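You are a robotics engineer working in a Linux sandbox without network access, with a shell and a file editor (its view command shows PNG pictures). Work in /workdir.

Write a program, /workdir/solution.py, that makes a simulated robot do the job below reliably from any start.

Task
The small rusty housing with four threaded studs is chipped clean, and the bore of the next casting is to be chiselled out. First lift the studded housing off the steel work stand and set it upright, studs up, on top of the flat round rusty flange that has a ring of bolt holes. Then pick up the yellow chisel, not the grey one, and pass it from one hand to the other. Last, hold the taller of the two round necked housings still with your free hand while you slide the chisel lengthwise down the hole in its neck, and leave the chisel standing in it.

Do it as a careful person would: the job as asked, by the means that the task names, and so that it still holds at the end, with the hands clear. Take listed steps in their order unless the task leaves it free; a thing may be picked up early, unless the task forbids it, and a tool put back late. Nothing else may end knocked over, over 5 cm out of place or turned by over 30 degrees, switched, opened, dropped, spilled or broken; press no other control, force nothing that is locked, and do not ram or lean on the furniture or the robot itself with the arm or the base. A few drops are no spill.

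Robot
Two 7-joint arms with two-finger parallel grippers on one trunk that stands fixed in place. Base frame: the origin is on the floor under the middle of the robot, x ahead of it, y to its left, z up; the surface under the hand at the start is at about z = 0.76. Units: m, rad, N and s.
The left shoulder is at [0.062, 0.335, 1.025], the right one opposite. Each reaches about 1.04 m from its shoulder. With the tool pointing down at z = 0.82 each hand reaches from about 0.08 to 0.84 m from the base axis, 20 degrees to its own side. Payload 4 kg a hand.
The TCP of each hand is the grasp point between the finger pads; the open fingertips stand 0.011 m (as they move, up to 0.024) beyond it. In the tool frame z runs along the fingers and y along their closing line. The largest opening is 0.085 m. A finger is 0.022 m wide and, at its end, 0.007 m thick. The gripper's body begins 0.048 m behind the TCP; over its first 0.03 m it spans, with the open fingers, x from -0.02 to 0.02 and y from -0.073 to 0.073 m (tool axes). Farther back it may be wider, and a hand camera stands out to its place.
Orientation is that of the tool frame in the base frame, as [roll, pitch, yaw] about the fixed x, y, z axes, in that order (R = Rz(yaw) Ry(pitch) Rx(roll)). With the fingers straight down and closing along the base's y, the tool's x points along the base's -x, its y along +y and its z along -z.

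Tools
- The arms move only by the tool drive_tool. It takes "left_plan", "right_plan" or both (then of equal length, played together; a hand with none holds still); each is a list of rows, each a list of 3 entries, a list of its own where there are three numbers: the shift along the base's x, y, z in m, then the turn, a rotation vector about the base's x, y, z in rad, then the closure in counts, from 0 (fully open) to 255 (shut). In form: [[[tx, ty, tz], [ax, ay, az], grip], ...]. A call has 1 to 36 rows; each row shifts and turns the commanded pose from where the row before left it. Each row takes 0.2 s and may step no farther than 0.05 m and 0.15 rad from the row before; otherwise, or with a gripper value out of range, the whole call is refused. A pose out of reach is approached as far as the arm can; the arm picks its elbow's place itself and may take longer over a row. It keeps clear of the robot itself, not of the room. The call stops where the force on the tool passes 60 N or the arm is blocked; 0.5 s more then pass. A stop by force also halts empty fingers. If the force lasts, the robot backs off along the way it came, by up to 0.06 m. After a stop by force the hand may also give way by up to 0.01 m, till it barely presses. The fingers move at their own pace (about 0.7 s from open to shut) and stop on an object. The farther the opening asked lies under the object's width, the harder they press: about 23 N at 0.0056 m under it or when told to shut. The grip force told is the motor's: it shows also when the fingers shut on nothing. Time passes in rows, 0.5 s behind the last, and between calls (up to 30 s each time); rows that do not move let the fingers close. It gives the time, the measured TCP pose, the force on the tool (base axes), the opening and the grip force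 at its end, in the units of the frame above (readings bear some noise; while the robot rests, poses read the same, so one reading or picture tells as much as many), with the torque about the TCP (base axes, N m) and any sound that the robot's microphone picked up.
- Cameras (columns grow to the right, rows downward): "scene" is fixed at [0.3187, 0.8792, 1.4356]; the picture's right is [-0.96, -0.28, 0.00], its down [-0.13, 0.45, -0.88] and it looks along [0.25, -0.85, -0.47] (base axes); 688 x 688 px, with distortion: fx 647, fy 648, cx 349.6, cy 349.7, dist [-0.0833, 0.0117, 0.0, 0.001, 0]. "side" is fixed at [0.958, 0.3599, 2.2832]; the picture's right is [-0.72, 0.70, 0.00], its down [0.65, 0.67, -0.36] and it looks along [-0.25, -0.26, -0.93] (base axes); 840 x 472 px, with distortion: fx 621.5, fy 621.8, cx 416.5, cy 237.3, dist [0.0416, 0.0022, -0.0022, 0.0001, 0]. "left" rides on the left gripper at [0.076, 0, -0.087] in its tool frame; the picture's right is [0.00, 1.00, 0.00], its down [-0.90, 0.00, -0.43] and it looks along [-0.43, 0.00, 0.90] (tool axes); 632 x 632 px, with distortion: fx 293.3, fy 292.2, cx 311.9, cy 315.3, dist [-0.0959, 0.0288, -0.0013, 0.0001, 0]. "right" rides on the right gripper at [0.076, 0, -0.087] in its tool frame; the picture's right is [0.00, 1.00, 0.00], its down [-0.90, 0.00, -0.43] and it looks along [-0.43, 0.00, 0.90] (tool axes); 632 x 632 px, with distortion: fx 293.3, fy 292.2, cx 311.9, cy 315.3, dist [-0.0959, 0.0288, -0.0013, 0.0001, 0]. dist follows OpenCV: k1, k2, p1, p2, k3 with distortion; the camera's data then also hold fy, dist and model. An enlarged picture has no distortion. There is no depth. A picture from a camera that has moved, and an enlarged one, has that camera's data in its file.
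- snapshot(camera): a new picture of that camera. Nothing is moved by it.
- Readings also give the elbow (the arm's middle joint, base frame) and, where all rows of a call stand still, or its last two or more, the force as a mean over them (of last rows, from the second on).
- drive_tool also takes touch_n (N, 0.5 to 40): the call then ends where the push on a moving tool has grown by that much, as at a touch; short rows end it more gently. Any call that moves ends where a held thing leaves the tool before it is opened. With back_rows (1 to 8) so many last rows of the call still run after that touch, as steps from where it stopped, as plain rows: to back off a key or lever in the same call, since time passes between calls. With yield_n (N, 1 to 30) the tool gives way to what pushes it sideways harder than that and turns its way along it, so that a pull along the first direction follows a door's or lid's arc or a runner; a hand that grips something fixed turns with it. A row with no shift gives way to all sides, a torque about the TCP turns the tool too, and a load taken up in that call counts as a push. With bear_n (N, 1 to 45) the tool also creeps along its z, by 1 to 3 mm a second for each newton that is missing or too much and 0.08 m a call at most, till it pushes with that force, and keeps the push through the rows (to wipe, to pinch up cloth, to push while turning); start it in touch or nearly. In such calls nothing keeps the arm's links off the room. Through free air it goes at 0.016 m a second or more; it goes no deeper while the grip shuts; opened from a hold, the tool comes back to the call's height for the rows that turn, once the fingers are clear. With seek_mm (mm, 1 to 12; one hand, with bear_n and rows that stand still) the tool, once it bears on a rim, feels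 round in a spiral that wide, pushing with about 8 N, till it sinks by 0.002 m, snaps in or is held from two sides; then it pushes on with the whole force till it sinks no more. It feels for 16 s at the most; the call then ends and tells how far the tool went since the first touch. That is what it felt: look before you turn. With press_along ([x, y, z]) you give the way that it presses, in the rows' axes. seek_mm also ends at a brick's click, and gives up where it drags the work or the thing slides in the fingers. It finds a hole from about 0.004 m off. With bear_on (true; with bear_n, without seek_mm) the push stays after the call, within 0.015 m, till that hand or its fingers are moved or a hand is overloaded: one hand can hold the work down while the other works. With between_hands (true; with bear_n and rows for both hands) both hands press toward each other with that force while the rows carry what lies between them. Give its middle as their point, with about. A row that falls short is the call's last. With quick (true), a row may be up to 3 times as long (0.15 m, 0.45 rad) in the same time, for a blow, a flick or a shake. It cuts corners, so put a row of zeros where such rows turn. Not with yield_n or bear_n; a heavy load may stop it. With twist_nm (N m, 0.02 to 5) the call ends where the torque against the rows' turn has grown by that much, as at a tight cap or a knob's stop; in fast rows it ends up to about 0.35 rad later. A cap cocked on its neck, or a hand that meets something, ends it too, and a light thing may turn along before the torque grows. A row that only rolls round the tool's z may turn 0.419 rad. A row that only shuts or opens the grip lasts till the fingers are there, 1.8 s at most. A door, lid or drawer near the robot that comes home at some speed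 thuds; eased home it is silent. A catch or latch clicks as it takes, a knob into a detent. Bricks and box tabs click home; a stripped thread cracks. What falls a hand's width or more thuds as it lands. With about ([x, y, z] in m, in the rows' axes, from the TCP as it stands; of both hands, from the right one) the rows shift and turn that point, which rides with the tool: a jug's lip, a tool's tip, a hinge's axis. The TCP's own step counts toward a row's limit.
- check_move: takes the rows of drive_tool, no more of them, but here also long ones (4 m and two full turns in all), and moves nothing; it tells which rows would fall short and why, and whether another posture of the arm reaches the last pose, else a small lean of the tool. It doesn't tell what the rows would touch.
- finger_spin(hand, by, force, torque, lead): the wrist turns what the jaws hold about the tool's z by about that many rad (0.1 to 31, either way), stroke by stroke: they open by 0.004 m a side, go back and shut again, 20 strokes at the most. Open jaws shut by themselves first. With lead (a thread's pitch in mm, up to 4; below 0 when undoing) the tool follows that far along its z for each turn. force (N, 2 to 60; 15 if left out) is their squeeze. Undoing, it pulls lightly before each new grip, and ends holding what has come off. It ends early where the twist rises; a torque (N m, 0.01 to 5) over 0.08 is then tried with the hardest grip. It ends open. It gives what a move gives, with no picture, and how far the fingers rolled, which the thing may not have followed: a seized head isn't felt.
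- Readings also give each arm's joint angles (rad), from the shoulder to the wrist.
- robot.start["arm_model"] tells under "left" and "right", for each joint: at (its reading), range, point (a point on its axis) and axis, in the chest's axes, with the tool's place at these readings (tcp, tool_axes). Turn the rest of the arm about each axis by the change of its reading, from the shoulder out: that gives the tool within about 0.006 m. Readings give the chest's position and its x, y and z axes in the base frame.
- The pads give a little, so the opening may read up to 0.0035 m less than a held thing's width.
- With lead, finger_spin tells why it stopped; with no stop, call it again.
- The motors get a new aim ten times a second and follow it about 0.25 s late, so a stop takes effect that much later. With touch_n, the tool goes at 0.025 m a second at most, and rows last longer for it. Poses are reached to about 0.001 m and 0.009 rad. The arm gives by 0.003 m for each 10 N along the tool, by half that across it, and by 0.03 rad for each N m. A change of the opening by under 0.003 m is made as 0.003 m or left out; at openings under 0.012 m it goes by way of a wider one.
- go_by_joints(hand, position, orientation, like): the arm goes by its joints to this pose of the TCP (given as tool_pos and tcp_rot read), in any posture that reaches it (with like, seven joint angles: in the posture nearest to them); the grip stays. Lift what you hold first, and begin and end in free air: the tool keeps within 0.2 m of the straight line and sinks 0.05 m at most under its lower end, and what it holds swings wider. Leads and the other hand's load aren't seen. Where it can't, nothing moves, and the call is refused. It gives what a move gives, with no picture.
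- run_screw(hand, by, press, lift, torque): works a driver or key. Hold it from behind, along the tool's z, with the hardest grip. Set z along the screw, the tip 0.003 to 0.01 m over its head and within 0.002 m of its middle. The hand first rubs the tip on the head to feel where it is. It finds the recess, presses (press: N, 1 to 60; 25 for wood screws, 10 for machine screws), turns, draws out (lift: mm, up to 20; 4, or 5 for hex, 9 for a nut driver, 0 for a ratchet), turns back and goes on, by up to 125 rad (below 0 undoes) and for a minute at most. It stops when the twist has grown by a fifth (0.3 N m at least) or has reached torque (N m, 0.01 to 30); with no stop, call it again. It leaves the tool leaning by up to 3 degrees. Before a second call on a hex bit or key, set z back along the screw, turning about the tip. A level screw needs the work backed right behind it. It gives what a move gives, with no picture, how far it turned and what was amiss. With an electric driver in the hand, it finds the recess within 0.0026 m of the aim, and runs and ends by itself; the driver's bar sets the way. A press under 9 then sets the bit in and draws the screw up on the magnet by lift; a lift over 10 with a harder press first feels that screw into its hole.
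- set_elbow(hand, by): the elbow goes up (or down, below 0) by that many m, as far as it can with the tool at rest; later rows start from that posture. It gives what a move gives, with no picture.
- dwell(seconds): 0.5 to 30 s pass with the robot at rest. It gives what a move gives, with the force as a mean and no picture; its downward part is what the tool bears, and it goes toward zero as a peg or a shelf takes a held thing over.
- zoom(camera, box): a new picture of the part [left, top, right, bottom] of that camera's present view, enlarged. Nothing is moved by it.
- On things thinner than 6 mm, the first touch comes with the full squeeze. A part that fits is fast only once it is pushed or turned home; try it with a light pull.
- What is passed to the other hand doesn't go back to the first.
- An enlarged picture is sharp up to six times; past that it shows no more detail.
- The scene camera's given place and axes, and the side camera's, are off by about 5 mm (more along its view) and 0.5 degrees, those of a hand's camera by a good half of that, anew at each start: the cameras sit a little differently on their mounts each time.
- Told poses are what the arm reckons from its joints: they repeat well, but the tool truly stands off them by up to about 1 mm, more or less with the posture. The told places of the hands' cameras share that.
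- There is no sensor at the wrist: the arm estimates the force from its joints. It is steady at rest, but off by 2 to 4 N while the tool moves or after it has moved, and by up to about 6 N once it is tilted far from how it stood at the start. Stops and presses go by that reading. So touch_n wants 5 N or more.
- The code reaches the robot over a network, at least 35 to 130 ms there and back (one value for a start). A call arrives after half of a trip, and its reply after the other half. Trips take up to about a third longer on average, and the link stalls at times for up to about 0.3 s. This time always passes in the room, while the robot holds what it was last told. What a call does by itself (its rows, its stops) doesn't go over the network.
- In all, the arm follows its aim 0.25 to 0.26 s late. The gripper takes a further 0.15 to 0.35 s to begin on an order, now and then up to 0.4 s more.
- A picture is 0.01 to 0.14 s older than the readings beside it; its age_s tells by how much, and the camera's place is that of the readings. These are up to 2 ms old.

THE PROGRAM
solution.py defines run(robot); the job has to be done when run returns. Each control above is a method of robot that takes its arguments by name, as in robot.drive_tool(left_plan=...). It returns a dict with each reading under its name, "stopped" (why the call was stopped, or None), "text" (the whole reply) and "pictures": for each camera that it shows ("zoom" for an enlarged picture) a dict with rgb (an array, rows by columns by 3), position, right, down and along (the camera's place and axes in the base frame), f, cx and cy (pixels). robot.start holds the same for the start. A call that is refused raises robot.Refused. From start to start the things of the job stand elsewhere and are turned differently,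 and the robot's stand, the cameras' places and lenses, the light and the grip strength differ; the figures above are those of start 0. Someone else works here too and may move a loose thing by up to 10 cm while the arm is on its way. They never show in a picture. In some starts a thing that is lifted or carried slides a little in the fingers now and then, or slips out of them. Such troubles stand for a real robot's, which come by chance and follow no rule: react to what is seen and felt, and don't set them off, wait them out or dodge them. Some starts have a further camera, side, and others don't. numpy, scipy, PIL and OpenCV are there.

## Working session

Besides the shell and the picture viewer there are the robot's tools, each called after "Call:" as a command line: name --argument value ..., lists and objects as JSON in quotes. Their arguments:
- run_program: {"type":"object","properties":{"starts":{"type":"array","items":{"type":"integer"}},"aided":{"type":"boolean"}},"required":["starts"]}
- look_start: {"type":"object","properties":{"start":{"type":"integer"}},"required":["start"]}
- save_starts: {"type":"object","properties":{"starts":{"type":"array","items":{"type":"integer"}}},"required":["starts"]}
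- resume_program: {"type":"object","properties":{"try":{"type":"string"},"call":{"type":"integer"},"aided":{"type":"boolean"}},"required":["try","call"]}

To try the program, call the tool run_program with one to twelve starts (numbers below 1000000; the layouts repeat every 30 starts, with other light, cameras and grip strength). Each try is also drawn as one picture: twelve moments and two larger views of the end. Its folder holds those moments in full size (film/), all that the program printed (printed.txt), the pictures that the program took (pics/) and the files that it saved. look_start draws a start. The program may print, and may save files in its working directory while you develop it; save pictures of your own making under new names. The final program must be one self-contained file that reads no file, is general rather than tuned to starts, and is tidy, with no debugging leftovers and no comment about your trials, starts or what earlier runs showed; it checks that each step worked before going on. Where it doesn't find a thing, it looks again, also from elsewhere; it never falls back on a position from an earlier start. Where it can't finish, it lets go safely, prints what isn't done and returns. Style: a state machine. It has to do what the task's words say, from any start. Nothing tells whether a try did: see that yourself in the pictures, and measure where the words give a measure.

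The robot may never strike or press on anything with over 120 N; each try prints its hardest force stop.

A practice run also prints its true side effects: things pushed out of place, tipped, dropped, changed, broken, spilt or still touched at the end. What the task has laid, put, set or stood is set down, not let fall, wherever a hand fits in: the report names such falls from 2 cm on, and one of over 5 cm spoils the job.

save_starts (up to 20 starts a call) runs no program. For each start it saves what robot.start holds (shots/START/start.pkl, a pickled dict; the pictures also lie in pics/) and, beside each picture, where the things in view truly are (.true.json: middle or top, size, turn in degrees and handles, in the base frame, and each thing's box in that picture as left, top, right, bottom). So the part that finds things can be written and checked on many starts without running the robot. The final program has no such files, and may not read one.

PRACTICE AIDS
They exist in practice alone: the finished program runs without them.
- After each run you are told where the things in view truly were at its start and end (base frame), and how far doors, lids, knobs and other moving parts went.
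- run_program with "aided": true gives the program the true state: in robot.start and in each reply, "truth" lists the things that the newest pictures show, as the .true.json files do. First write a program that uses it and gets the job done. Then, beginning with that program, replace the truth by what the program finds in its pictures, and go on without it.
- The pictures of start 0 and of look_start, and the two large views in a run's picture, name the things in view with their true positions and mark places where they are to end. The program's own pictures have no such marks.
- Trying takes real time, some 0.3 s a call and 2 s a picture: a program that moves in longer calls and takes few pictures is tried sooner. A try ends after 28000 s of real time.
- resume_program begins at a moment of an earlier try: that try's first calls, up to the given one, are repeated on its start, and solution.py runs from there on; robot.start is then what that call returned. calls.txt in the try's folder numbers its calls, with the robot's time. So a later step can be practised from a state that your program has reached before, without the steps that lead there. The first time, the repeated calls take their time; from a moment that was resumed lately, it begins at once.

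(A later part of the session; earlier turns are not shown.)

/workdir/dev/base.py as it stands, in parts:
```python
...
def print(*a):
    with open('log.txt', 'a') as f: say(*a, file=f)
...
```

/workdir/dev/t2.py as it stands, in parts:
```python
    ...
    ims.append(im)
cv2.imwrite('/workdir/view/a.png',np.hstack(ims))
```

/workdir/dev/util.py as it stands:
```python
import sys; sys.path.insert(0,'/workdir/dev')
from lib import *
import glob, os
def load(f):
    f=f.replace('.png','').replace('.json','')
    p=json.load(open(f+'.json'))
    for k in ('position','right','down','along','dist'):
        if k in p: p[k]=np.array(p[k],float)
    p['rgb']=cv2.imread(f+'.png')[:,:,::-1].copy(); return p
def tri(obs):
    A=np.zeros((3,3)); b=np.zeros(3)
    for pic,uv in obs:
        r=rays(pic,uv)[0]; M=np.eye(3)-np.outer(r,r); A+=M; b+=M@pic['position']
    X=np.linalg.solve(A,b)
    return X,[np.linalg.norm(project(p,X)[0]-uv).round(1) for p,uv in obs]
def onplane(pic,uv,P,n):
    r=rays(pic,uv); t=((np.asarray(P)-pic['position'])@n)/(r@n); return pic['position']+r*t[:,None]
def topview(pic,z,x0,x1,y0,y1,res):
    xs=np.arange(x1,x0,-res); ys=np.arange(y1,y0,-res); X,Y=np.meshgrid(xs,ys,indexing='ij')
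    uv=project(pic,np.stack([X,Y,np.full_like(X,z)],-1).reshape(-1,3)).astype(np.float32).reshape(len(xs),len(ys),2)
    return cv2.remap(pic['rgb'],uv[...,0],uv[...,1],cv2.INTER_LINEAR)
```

Call:
run_program --starts '[1,2,3,7,9,15,18,20]' --aided true

```text
start 1: the program ran to its end; ended at 148 s after 80 calls; force stops 0; side effects: none; picture: runs/006_start1/film.png
truly, at the start (base frame, m): studded suction housing middle [0.873, 0.053, 1.022], turned -87.0 degrees; adapter flange middle [0.693, -0.411, 0.775], turned -82.0 degrees; yellow cold chisel middle [0.465, -0.378, 0.771], turned -3.0 degrees; tall bearing housing middle [0.744, 0.363, 0.819], turned -65.0 degrees; tall housing bush top [0.744, 0.363, 0.76], turned -90.0 degrees
truly, at the end (base frame, m): studded suction housing middle [0.694, -0.411, 0.827], turned -120.0 degrees; adapter flange middle [0.693, -0.411, 0.775], turned -82.0 degrees; yellow cold chisel middle [0.737, 0.358, 0.857], turned 43.0 degrees; tall bearing housing middle [0.743, 0.362, 0.819], turned -67.0 degrees; tall housing bush top [0.743, 0.362, 0.76], turned -92.0 degrees; scale flake middle [0.806, 0.182, 0.967], turned -70.0 degrees; scale flake middle [0.848, 0.188, 0.967], turned 20.0 degrees; short bearing housing middle [0.605, 0.411, 0.794], turned -43.0 degrees; steel work stand middle [0.87, 0.092, 0.892], turned -75.0 degrees; rust flake middle [0.551, 0.669, 0.762], turned 103.0 degrees; rust flake middle [1.013, 0.314, 0.762], turned 87.0 degrees
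truly, parts that move: lattice gate turns from 32 (shut) to -35 (open) degrees: 0 at the start, 0 to 0 on the way, 0 at the end; slatted gate leaf turns from 0 (shut) to 170 (open) degrees: 0 at the start, 0 to 0 on the way, 0 at the end

start 2: the program ran to its end; ended at 138 s after 78 calls; force stops 0; side effects: none; picture: runs/006_start2/film.png
truly, at the start (base frame, m): studded suction housing middle [0.872, 0.003, 1.022], turned -87.0 degrees; adapter flange middle [0.693, -0.461, 0.775], turned -82.0 degrees; yellow cold chisel middle [0.493, -0.44, 0.771], turned 176.0 degrees; tall bearing housing middle [0.744, 0.313, 0.819], turned -65.0 degrees; tall housing bush top [0.744, 0.313, 0.76], turned -90.0 degrees
truly, at the end (base frame, m): studded suction housing middle [0.694, -0.461, 0.827], turned -120.0 degrees; adapter flange middle [0.693, -0.461, 0.775], turned -82.0 degrees; yellow cold chisel middle [0.737, 0.308, 0.858], turned 45.0 degrees; tall bearing housing middle [0.742, 0.312, 0.819], turned -65.0 degrees; tall housing bush top [0.742, 0.312, 0.76], turned -90.0 degrees; scale flake middle [0.806, 0.132, 0.967], turned -70.0 degrees; scale flake middle [0.848, 0.138, 0.967], turned 20.0 degrees; short bearing housing middle [0.605, 0.361, 0.794], turned -43.0 degrees; steel work stand middle [0.87, 0.042, 0.892], turned -75.0 degrees; rust flake middle [0.551, 0.619, 0.762], turned 103.0 degrees; rust flake middle [1.013, 0.264, 0.762], turned 87.0 degrees
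truly, parts that move: lattice gate turns from 32 (shut) to -35 (open) degrees: 0 at the start, 0 to 0 on the way, 0 at the end; slatted gate leaf turns from 0 (shut) to 170 (open) degrees: 0 at the start, 0 to 0 on the way, 0 at the end

start 3: the program ran to its end; ended at 153 s after 78 calls; force stops 0; side effects: none; picture: runs/006_start3/film.png
truly, at the start (base frame, m): studded suction housing middle [0.872, 0.003, 1.022], turned -87.0 degrees; adapter flange middle [0.693, -0.461, 0.775], turned -82.0 degrees; yellow cold chisel middle [0.48, -0.324, 0.771], turned -7.0 degrees; tall bearing housing middle [0.744, 0.313, 0.819], turned -65.0 degrees; tall housing bush top [0.744, 0.313, 0.76], turned -90.0 degrees
truly, at the end (base frame, m): studded suction housing middle [0.696, -0.461, 0.827], turned -120.0 degrees; adapter flange middle [0.693, -0.461, 0.775], turned -82.0 degrees; yellow cold chisel middle [0.746, 0.32, 0.858], turned -135.0 degrees; tall bearing housing middle [0.742, 0.314, 0.819], turned -65.0 degrees; tall housing bush top [0.742, 0.314, 0.76], turned -90.0 degrees; scale flake middle [0.806, 0.132, 0.967], turned -70.0 degrees; scale flake middle [0.848, 0.138, 0.967], turned 20.0 degrees; short bearing housing middle [0.605, 0.361, 0.794], turned -43.0 degrees; steel work stand middle [0.87, 0.042, 0.892], turned -75.0 degrees; rust flake middle [0.551, 0.619, 0.762], turned 103.0 degrees; rust flake middle [1.013, 0.264, 0.762], turned 87.0 degrees
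truly, parts that move: lattice gate turns from 32 (shut) to -35 (open) degrees: 0 at the start, 0 to 0 on the way, 0 at the end; slatted gate leaf turns from 0 (shut) to 170 (open) degrees: 0 at the start, 0 to 0 on the way, 0 at the end

start 7: the program ran to its end; ended at 139 s after 79 calls; force stops 0; side effects: none; picture: runs/006_start7/film.png
truly, at the start (base frame, m): studded suction housing middle [0.873, 0.103, 1.022], turned -87.0 degrees; adapter flange middle [0.693, -0.361, 0.775], turned -82.0 degrees; yellow cold chisel middle [0.425, -0.169, 0.771], turned -116.0 degrees; tall bearing housing middle [0.744, 0.413, 0.819], turned -65.0 degrees; tall housing bush top [0.744, 0.413, 0.76], turned -90.0 degrees
truly, at the end (base frame, m): studded suction housing middle [0.691, -0.36, 0.827], turned -122.0 degrees; adapter flange middle [0.693, -0.361, 0.775], turned -82.0 degrees; yellow cold chisel middle [0.748, 0.417, 0.858], turned -136.0 degrees; tall bearing housing middle [0.743, 0.413, 0.819], turned -68.0 degrees; tall housing bush top [0.743, 0.413, 0.76], turned -93.0 degrees; scale flake middle [0.806, 0.232, 0.967], turned -70.0 degrees; scale flake middle [0.848, 0.238, 0.967], turned 20.0 degrees; short bearing housing middle [0.605, 0.461, 0.794], turned -43.0 degrees; steel work stand middle [0.87, 0.142, 0.892], turned -75.0 degrees; rust flake middle [0.551, 0.719, 0.762], turned 103.0 degrees; rust flake middle [1.013, 0.364, 0.762], turned 87.0 degrees
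truly, parts that move: lattice gate turns from 32 (shut) to -35 (open) degrees: 0 at the start, 0 to 0 on the way, 0 at the end; slatted gate leaf turns from 0 (shut) to 170 (open) degrees: 0 at the start, 0 to 0 on the way, 0 at the end
37.2 stopped in row 6 (right hand): the arm was blocked; the commanded pose is now the measured one ['stops so far: 1', 'stopped in row 6 (right hand): the arm was blocked; the commanded pose is now the measured one']

start 9: the program ran to its end; ended at 146 s after 79 calls; force stops 0; side effects: none; picture: runs/006_start9/film.png
truly, at the start (base frame, m): studded suction housing middle [0.922, 0.003, 1.022], turned -87.0 degrees; adapter flange middle [0.743, -0.461, 0.775], turned -82.0 degrees; yellow cold chisel middle [0.635, -0.084, 0.771], turned 104.0 degrees; tall bearing housing middle [0.794, 0.313, 0.819], turned -65.0 degrees; tall housing bush top [0.794, 0.313, 0.76], turned -90.0 degrees
truly, at the end (base frame, m): studded suction housing middle [0.745, -0.46, 0.827], turned -121.0 degrees; adapter flange middle [0.743, -0.461, 0.775], turned -82.0 degrees; yellow cold chisel middle [0.79, 0.306, 0.857], turned 44.0 degrees; tall bearing housing middle [0.794, 0.312, 0.819], turned -65.0 degrees; tall housing bush top [0.794, 0.312, 0.76], turned -90.0 degrees; scale flake middle [0.858, 0.131, 0.967], turned -69.0 degrees; scale flake middle [0.9, 0.138, 0.967], turned 21.0 degrees; short bearing housing middle [0.655, 0.361, 0.794], turned -43.0 degrees; steel work stand middle [0.923, 0.042, 0.892], turned -74.0 degrees; rust flake middle [0.601, 0.619, 0.762], turned 103.0 degrees; rust flake middle [1.063, 0.264, 0.762], turned 87.0 degrees
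truly, parts that move: lattice gate turns from 32 (shut) to -35 (open) degrees: 0 at the start, 0 to 0 on the way, 0 at the end; slatted gate leaf turns from 0 (shut) to 170 (open) degrees: 0 at the start, 0 to 0 on the way, 0 at the end
38.9 stopped in row 6 (right hand): the arm was blocked; the commanded pose is now the measured one ['stops so far: 1', 'stopped in row 6 (right hand): the arm was blocked; the commanded pose is now the measured one']

start 15: the program ran to its end; ended at 142 s after 79 calls; force stops 0; side effects: none; picture: runs/006_start15/film.png
truly, at the start (base frame, m): studded suction housing middle [0.873, 0.103, 1.022], turned -87.0 degrees; adapter flange middle [0.693, -0.361, 0.775], turned -82.0 degrees; yellow cold chisel middle [0.634, -0.106, 0.771], turned -72.0 degrees; tall bearing housing middle [0.744, 0.413, 0.819], turned -65.0 degrees; tall housing bush top [0.744, 0.413, 0.76], turned -90.0 degrees
truly, at the end (base frame, m): studded suction housing middle [0.695, -0.362, 0.827], turned -121.0 degrees; adapter flange middle [0.693, -0.361, 0.775], turned -82.0 degrees; yellow cold chisel middle [0.655, 0.367, 0.785], turned -107.0 degrees; tall bearing housing middle [0.748, 0.413, 0.819], turned -69.0 degrees; tall housing bush top [0.748, 0.413, 0.76], turned -94.0 degrees; scale flake middle [0.806, 0.232, 0.967], turned -70.0 degrees; scale flake middle [0.848, 0.238, 0.967], turned 20.0 degrees; short bearing housing middle [0.604, 0.462, 0.794], turned -43.0 degrees; steel work stand middle [0.87, 0.142, 0.892], turned -75.0 degrees; rust flake middle [0.551, 0.719, 0.762], turned 103.0 degrees; rust flake middle [1.013, 0.364, 0.762], turned 87.0 degrees
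truly, parts that move: lattice gate turns from 32 (shut) to -35 (open) degrees: 0 at the start, 0 to 0 on the way, 0 at the end; slatted gate leaf turns from 0 (shut) to 170 (open) degrees: 0 at the start, 0 to 0 on the way, 0 at the end
36.9 stopped in row 6 (right hand): the arm was blocked; the commanded pose is now the measured one ['stops so far: 1', 'stopped in row 6 (right hand): the arm was blocked; the commanded pose is now the measured one']
113.1 stopped in row 6 (left hand): the held thing left the tool; the commanded pose is now the measured one ['heard: thud', 'stops so far: 1', 'stopped in row 6 (left hand): the held thing left the tool; the commanded pose is now the measured one']

start 18: the program ran to its end; ended at 114 s after 57 calls; force stops 0; side effects: none; picture: runs/006_start18/film.png
truly, at the start (base frame, m): studded suction housing middle [0.923, 0.053, 1.022], turned -87.0 degrees; adapter flange middle [0.743, -0.411, 0.775], turned -82.0 degrees; yellow cold chisel middle [0.596, -0.052, 0.771], turned 141.0 degrees; tall bearing housing middle [0.794, 0.363, 0.819], turned -65.0 degrees; tall housing bush top [0.794, 0.363, 0.76], turned -90.0 degrees
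truly, at the end (base frame, m): studded suction housing middle [0.742, -0.412, 0.827], turned -120.0 degrees; adapter flange middle [0.743, -0.411, 0.775], turned -82.0 degrees; yellow cold chisel middle [0.549, 0.098, 0.771], turned -136.0 degrees; tall bearing housing middle [0.794, 0.363, 0.819], turned -65.0 degrees; tall housing bush top [0.794, 0.363, 0.76], turned -90.0 degrees; steel work stand middle [0.92, 0.092, 0.892], turned -75.0 degrees; short bearing housing middle [0.655, 0.411, 0.794], turned -43.0 degrees; rust flake middle [0.722, -0.038, 0.761], turned 111.0 degrees
truly, parts that move: lattice gate turns from 32 (shut) to -35 (open) degrees: 0 at the start, 0 to 0 on the way, 0 at the end; slatted gate leaf turns from 0 (shut) to 170 (open) degrees: 0 at the start, 0 to 0 on the way, 0 at the end
37.4 stopped in row 6 (right hand): the arm was blocked; the commanded pose is now the measured one ['stops so far: 1', 'stopped in row 6 (right hand): the arm was blocked; the commanded pose is now the measured one']
LOST 113.3

start 20: the program ran to its end; ended at 107 s after 49 calls; force stops 0; side effects: none; picture: runs/006_start20/film.png
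truly, at the start (base frame, m): studded suction housing middle [0.873, 0.103, 1.022], turned -87.0 degrees; adapter flange middle [0.693, -0.361, 0.775], turned -82.0 degrees; yellow cold chisel middle [0.46, 0.032, 0.771], turned -43.0 degrees; tall bearing housing middle [0.744, 0.413, 0.819], turned -65.0 degrees; tall housing bush top [0.744, 0.413, 0.76], turned -90.0 degrees
truly, at the end (base frame, m): studded suction housing middle [0.696, -0.365, 0.827], turned -122.0 degrees; adapter flange middle [0.693, -0.361, 0.775], turned -82.0 degrees; yellow cold chisel middle [0.398, -0.029, 0.771], turned -45.0 degrees; tall bearing housing middle [0.744, 0.413, 0.819], turned -65.0 degrees; tall housing bush top [0.744, 0.413, 0.76], turned -90.0 degrees; steel work stand middle [0.87, 0.142, 0.892], turned -75.0 degrees; short bearing housing middle [0.605, 0.461, 0.794], turned -43.0 degrees
truly, parts that move: lattice gate turns from 32 (shut) to -35 (open) degrees: 0 at the start, 0 to 0 on the way, 0 at the end; slatted gate leaf turns from 0 (shut) to 170 (open) degrees: 0 at the start, 0 to 0 on the way, 0 at the end
39.2 stopped in row 6 (right hand): the arm was blocked; the commanded pose is now the measured one ['stops so far: 1', 'stopped in row 6 (right hand): the arm was blocked; the commanded pose is now the measured one']
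91.0 stopped in row 3 (right hand): the held thing left the tool; the commanded pose is now the measured one ['heard: thud', 'stops so far: 1', 'stopped in row 3 (right hand): the held thing left the tool; the commanded pose is now the measured one']
LOST 106.5
```

```bash
cd /workdir/runs; for s in 7 9 18 20; do echo == $s; grep -B2 -A3 "blocked" 006_start$s/log.txt | cut -c1-175; done; echo; echo == 18; grep -A40 "TRUE yellow" 006_start18/log.txt | sed 's/ elb.*\] / /; s/ q \[.*\]//' | tail -14 | cut -c1-150; echo == 20;  grep -B5 -A3 "left the tool" 006_start20/log.txt | sed 's/ elb.*\] / /; s/ q \[.*\]//' | cut -c1-150; grep -h -B1 -A1 TEXT 006_*/log.txt | cut -c1-220 | head -20; grep -h dwell 006_*/log.txt | cut -c1-100
```

```text
== 7
33.8 line right at [0.842 0.104 1.049] err 0.0013 0.007 F [0.7, -1.5, 0.2] w 0.0244 q [0.77, 1.01, 0.17, 0.8, 1.02, 0.64, 0.3] elb [0.32, -0.08, 1.25] 
  right fingers 0 0.0084 24.2 [0.4, -1.7, 0.6] None
37.2 line right at [0.846 0.11  1.055] err 0.0533 0.090 F [-5.3, -4.6, -4.6] w 0.0084 q [0.72, 1.07, 0.04, 0.57, 0.89, 0.82, 0.58] elb [0.34, -0.09, 1.23] STOPPED stopped in r
   TRUE studded [0.873, 0.107, 1.027] -89.0 31
39.9 line right at [ 0.744 -0.016  1.125] err 0.0058 0.009 F [1.8, -1.2, -8.0] w 0.0084 q [1.08, 0.66, 0.63, 1.62, 1.98, 0.46, -0.97] elb [0.19, -0.1, 1.35] 
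   TEXT ['stops so far: 1']
== 9
34.6 line right at [0.891 0.003 1.05 ] err 0.0016 0.003 F [0.2, 2.1, 0.0] w 0.0243 q [0.61, 0.95, 0.16, 0.92, 1.06, 0.46, 0.31] elb [0.34, -0.14, 1.27] 
  right fingers 0 0.0084 33.6 [-5.3, -0.4, -1.7] None
38.9 line right at [0.897 0.008 1.056] err 0.0529 0.097 F [-3.8, -0.2, -5.0] w 0.0084 q [0.54, 1.0, -0.03, 0.72, 0.91, 0.66, 0.64] elb [0.37, -0.15, 1.25] STOPPED stopped in r
   TRUE studded [0.925, 0.007, 1.026] -88.0 31
41.6 line right at [ 0.792 -0.115  1.122] err 0.0033 0.005 F [-1.6, -0.4, -8.9] w 0.0084 q [1.2, 1.07, 1.52, 1.67, 0.77, -0.44, -0.21] elb [0.2, 0.01, 1.22] 
   TEXT ['stops so far: 1']
== 18
33.6 line right at [0.891 0.054 1.048] err 0.0013 0.005 F [0.6, -1.1, -4.6] w 0.0242 q [0.65, 1.03, 0.14, 0.74, 0.96, 0.58, 0.43] elb [0.35, -0.11, 1.24] 
  right fingers 0 0.0086 27.1 [2.4, -0.9, -5.6] None
37.4 line right at [0.895 0.059 1.054] err 0.0542 0.091 F [-7.8, -4.8, -9.1] w 0.0086 q [0.61, 1.11, 0.0, 0.49, 0.84, 0.78, 0.7] elb [0.37, -0.12, 1.21] STOPPED stopped in row
   TRUE studded [0.923, 0.055, 1.026] -88.0 31
40.7 line right at [ 0.796 -0.067  1.127] err 0.0088 0.020 F [2.0, 0.0, -15.0] w 0.0086 q [1.25, 1.12, 1.52, 1.59, 0.86, -0.35, -0.37] elb [0.19, 0.03, 1.2] 
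   TEXT ['stops so far: 1']
== 20
35.6 line right at [0.841 0.104 1.049] err 0.0005 0.008 F [1.2, 0.7, 4.9] w 0.0244 q [0.77, 1.01, 0.16, 0.8, 1.03, 0.64, 0.29] elb [0.32, -0.09, 1.25] 
  right fingers 0 0.0089 27.6 [1.0, -0.2, 4.8] None
39.2 line right at [0.845 0.11  1.055] err 0.0541 0.093 F [-6.4, -3.6, -2.5] w 0.0085 q [0.72, 1.07, 0.03, 0.57, 0.89, 0.82, 0.58] elb [0.34, -0.09, 1.23] STOPPED stopped in r
   TRUE studded [0.872, 0.106, 1.026] -89.0 31
42.4 line right at [ 0.744 -0.016  1.126] err 0.0075 0.015 F [1.2, 1.7, -6.1] w 0.0085 q [1.07, 0.66, 0.61, 1.62, 1.99, 0.48, -0.97] elb [0.19, -0.1, 1.35] 
   TEXT ['stops so far: 1']

== 18
   TEXT ['stops so far: 1']
98.5 goto left at [0.513 0.259 1.265] err 0.0005 0.001 F [1.0, -0.9, -3.4] w 0.085 
102.8 line right at [0.599 0.151 1.079] err 0.0020 0.007 F [-0.4, -1.0, -8.1] w 0.0269 
   TEXT ['stops so far: 1']
104.6 
   TRUE yellow [0.619, 0.173, 0.997] -127.0 84
106.6 line left at [0.579 0.213 1.104] err 0.0007 0.001 F [0.4, 1.5, -2.5] w 0.0503 
   TEXT ['stops so far: 1']
108.7 line left at [0.594 0.199 1.094] err 0.0372 0.001 F [-1.3, 2.2, -1.5] w 0.0503 STOPPED stopped in row 2 (left hand): the force on the tool chang
  left fingers 0 0.0 22.5 [-0.3, 1.7, -1.6] None
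  right fingers 0.06 0.0608 0.2 [0.0, -2.9, -2.5] None
113.3 line right at [0.522 0.072 1.08 ] err 0.0006 0.006 F [1.1, -0.3, -3.7] w 0.0605 
   TEXT ['stops so far: 1']
   TRUE yellow [0.549, 0.098, 0.771] -136.0 0
== 20
88.5 line right at [0.46  0.032 0.848] err 0.0012 0.003 F [1.6, 0.6, -4.5] w 0.0218 
   TEXT ['stops so far: 1']
   TRUE yellow [0.459, 0.032, 0.832] -43.0 0
90.0 line right at [0.46  0.032 0.999] err 0.0012 0.007 F [1.0, 0.9, -3.9] w 0.0218 
   TEXT ['stops so far: 1']
91.0 line right at [ 0.468 -0.004  1.008] err 0.0577 0.478 F [1.0, 1.1, 3.3] w 0.0 STOPPED stopped in row 3 (right hand): the held thing left the tool
93.8 line right at [ 0.5   -0.15   1.039] err 0.0009 0.006 F [1.2, 1.2, 3.3] w 0.0 
   TEXT ['stops so far: 1']
98.8 goto left at [0.513 0.259 1.265] err 0.0003 0.006 F [-1.3, 0.3, -0.5] w 0.0851 
39.6 line right at [ 0.746 -0.015  1.126] err 0.0079 0.015 F [-1.4, 0.0, -5.9] w 0.0084 q [1.08, 0.67, 0.63, 1.61, 1.98, 0.47, -0.97] elb [0.19, -0.1, 1.35] 
   TEXT ['stops so far: 1']
40.8 dwell right at [ 0.746 -0.015  1.126] err 0.0079 0.019 F [-2.1, -0.2, -5.9] w 0.0084 q [1.07, 0.67, 0.63, 1.61, 2.0, 0.48, -0.99] elb [0.19, -0.1, 1.35] 
44.0 line right at [ 0.572 -0.291  0.975] err 0.0003 0.003 F [0.1, -0.6, -6.9] w 0.0084 q [1.08, 0.67, 0.62, 2.3, 1.95, 0.83, -1.48] elb [0.19, -0.1, 1.35] 
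   TEXT ['stops so far: 1']
45.4 elbow right at [ 0.572 -0.29   0.975] err 0.0004 0.001 F [0.2, -1.4, -6.3] w 0.0084 q [0.92, 0.63, 0.38, 2.3, 1.92, 0.97, -1.41] elb [0.22, -0.14, 1.36] 
--
48.4 line right at [ 0.659 -0.343  0.87 ] err 0.0020 0.004 F [-1.5, -2.0, -4.8] w 0.0084 q [0.68, 1.22, 0.36, 2.06, 2.12, 1.33, -1.84] elb [0.37, -0.09, 1.17] 
   TEXT ['stops so far: 1']
   TRUE studded [0.694, -0.364, 0.858] -121.0 1
--
55.5 line right at [ 0.606 -0.312  0.838] err 0.0010 0.003 F [0.5, -2.2, 1.8] w 0.0243 q [0.78, 1.31, 0.27, 2.11, 1.98, 1.42, -1.92] elb [0.35, -0.05, 1.13] 
   TEXT ['stops so far: 1']
57.8 line right at [ 0.591 -0.302  1.038] err 0.0011 0.002 F [-0.1, -0.6, 1.9] w 0.0851 q [0.74, 0.29, 0.34, 2.05, 1.38, 0.66, -0.48] elb [0.15, -0.25, 1.43] 
   TEXT ['stops so far: 1']
67.0 goto right at [ 0.588 -0.309  0.96 ] err 0.0004 0.005 F [0.5, -0.2, 0.8] w 0.0851 q [0.39, 0.38, 0.02, 2.14, -1.51, -0.6, 0.87] elb [0.21, -0.28, 1.41] 
--
78.6 line right at [ 0.634 -0.106  0.862] err 0.0011 0.004 F [-0.1, -0.7, 0.5] w 0.0503 q [0.34, 0.89, -0.06, 1.08, 0.05, 1.18, 1.48] elb [0.37, -0.23, 1.29] 
   TEXT ['stops so far: 1']
   TRUE yellow [0.634, -0.106, 0.771] -72.0 0
37.4 dwell right at [0.855 0.059 1.07 ] err 0.0382 0.054 F [-4.1, 2.5, -5.9] w 0.0085 q [0.66, 0.95,
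40.8 dwell right at [ 0.741 -0.068  1.157] err 0.0377 0.048 F [-1.4, 3.9, -10.0] w 0.0085 q [0.84, 0
40.8 dwell right at [ 0.746 -0.015  1.126] err 0.0079 0.019 F [-2.1, -0.2, -5.9] w 0.0084 q [1.07, 0
42.0 dwell right at [ 0.796 -0.067  1.127] err 0.0089 0.020 F [2.1, 0.1, -14.9] w 0.0086 q [1.25, 1.
43.5 dwell right at [ 0.744 -0.015  1.126] err 0.0074 0.015 F [1.0, 2.1, -5.9] w 0.0085 q [1.07, 0.6
41.0 dwell right at [ 0.745 -0.015  1.125] err 0.0063 0.014 F [1.8, -1.3, -8.5] w 0.0084 q [1.08, 0.
42.8 dwell right at [ 0.792 -0.116  1.122] err 0.0035 0.005 F [-1.4, 1.3, -7.6] w 0.0084 q [1.2, 1.0
```

```bash
cd /workdir/dev && cat >> util.py <<'EOF'
def shots(run):
    out=[]
    with open(f'/workdir/runs/{run}/shots.pkl','rb') as f:
        while True:
            try: s=pickle.load(f)
            except EOFError: break
            s['pic']['rgb']=cv2.imdecode(s['pic']['rgb'],1); s['run']=run; out.append(s)
    return out
def sheet(items,cols,size,out='/workdir/view/a.png'):
    ims=[]
    for label,rgb in items:
        if rgb.ndim==2: rgb=np.dstack([rgb]*3)
        k=size/max(rgb.shape[:2]); im=cv2.resize(np.ascontiguousarray(rgb[:,:,::-1]),None,fx=k,fy=k,interpolation=cv2.INTER_AREA if k<1 else cv2.INTER_LINEAR)
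        c=np.zeros((size,size,3),np.uint8); c[:im.shape[0],:im.shape[1]]=im[:size,:size]
        cv2.putText(c,str(label),(4,14),0,0.45,(0,0,0),3); cv2.putText(c,str(label),(4,14),0,0.45,(255,255,0),1); ims.append(c)
    while len(ims)%cols: ims.append(np.zeros_like(ims[0]))
    cv2.imwrite(out,np.vstack([np.hstack(ims[i:i+cols]) for i in range(0,len(ims),cols)]))
EOF
python3 - <<'EOF'
from util import *
d='/workdir/runs/003_start2/pics/'
off={16:(0,0),20:(600,0),24:(1200,0),27:(0,600),30:(600,600),34:(1200,600)}
pics={k:load(d+'%03d_zoom'%k) for k in off}
def o(k,u,v): return pics[k],(np.array([u,v])-off[k])*max(pics[k]['rgb'].shape[:2])/600
print('far wall top right',tri([o(16,482,186),o(30,1143,755),o(34,1797,780),o(24,1795,274)]))
print('far wall bottom right',tri([o(16,483,337),o(30,1119,880),o(34,1739,876),o(24,1778,452)]))
print('near wall top right',tri([o(30,1170,1092),o(34,1735,1140),o(27,428,1170)]))
it=[]
for r,tags in (('006_start18',('chisel_up','offer')),('006_start15',('passed','end')),('006_start20',('lost',))):
    for s in shots(r):
        if s['tag'] in tags: it.append((r[4:]+' '+s['tag']+' '+s['cam'],s['pic']['rgb']))
sheet(it[:8],4,440)
EOF
```

```text
far wall top right (array([ 0.94927012, -0.06401189,  1.02399839]), [np.float64(0.5), np.float64(0.5), np.float64(2.4), np.float64(1.3)])
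far wall bottom right (array([ 0.93595697, -0.06869635,  0.96505176]), [np.float64(2.1), np.float64(6.3), np.float64(0.9), np.float64(4.1)])
near wall top right (array([ 0.84134229, -0.09082874,  1.00237804]), [np.float64(16.2), np.float64(10.8), np.float64(14.2)])
```

View /workdir/view/a.png

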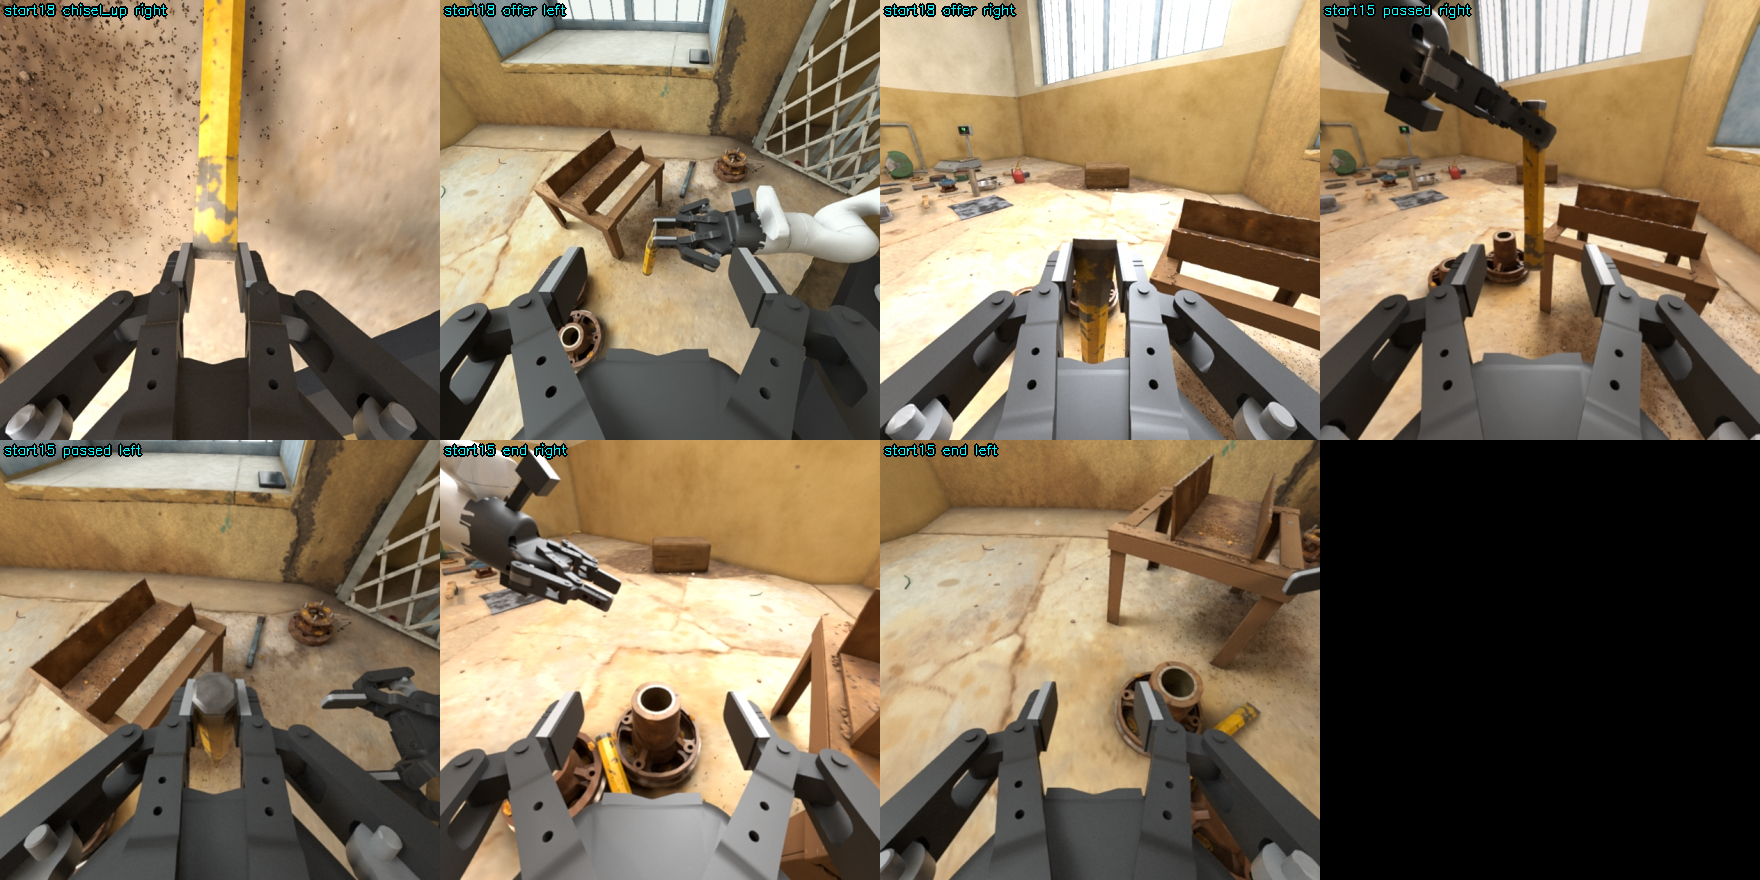

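```bash
cd /workdir/runs && grep -v TEXT 006_start18/log.txt | grep -B4 -A8 -m1 "TRUE yellow" | sed 's/ elb.*\] / /; s/ q \[.*\]//' | cut -c1-150; grep "TRUE yellow" 006_start18/log.txt; grep -v TEXT 006_start15/log.txt | grep -B3 -A1 "left the tool" | sed 's/ elb.*\] / /; s/ q \[.*\]//' | cut -c1-150; cd ../dev; python3 - <<'EOF'
from util import *
it=[]
for s in shots('006_start20'):
    if s['tag'] in ('survey','stand','stand_z','stand_z2','pregrasp','overflange','hover','placed','chisel','chisel_pre','lifted'): it.append((s['tag']+' '+s['cam'],s['pic']['rgb']))
sheet(it[:12],4,480)
EOF
```

```text
   TRUE studded [0.742, -0.412, 0.827] -120.0 0
73.3 goto right at [ 0.546 -0.062  1.018] err 0.0003 0.003 F [1.0, -0.2, -2.3] w 0.0846 
77.4 goto right at [ 0.596 -0.052  0.921] err 0.0005 0.005 F [-0.6, -0.2, 1.6] w 0.0846 
78.9 line right at [ 0.596 -0.051  0.861] err 0.0009 0.009 F [0.6, -1.3, 1.6] w 0.0499 
   TRUE yellow [0.596, -0.052, 0.771] 141.0 0
79.9 line right at [ 0.596 -0.052  0.861] err 0.0005 0.006 F [-0.2, 0.3, 1.3] w 0.0499 
80.9 line right at [ 0.597 -0.052  0.811] err 0.0010 0.006 F [-2.0, -1.5, 0.1] w 0.0499 
82.5 line right at [ 0.595 -0.052  0.787] err 0.0010 0.005 F [-0.1, -1.4, 2.2] w 0.0499 
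  right fingers 0 0.0273 26.9 [1.0, 0.7, -0.3] None
87.0 line right at [ 0.596 -0.052  0.846] err 0.0006 0.004 F [-1.3, 0.4, -1.7] w 0.0269 
   TRUE yellow [0.667, -0.114, 0.8] 139.0 19
89.4 line right at [ 0.596 -0.052  1.001] err 0.0011 0.006 F [-0.1, -2.3, -4.6] w 0.0269 
91.4 line right at [ 0.547 -0.102  1.02 ] err 0.0009 0.005 F [0.3, 0.3, -5.5] w 0.0269 
   TRUE yellow [0.596, -0.052, 0.771] 141.0 0
   TRUE yellow [0.667, -0.114, 0.8] 139.0 19
   TRUE yellow [0.619, 0.173, 0.997] -127.0 84
   TRUE yellow [0.549, 0.098, 0.771] -136.0 0
  right fingers 0.06 0.0604 0.1 [-0.5, 0.8, 2.3] None
111.5 line right at [0.522 0.072 1.079] err 0.0009 0.000 F [-1.5, 0.0, 0.4] w 0.0604 
   TRUE yellow [0.611, 0.162, 1.078] -152.0 90
113.1 line left at [0.629 0.306 1.142] err 0.1952 0.002 F [2.5, -2.1, 1.7] w 0.0 STOPPED stopped in row 6 (left hand): the held thing left the tool; t
115.3 line right at [0.662 0.325 0.987] err 0.0005 0.008 F [-1.1, -0.7, 2.1] w 0.0851 
```

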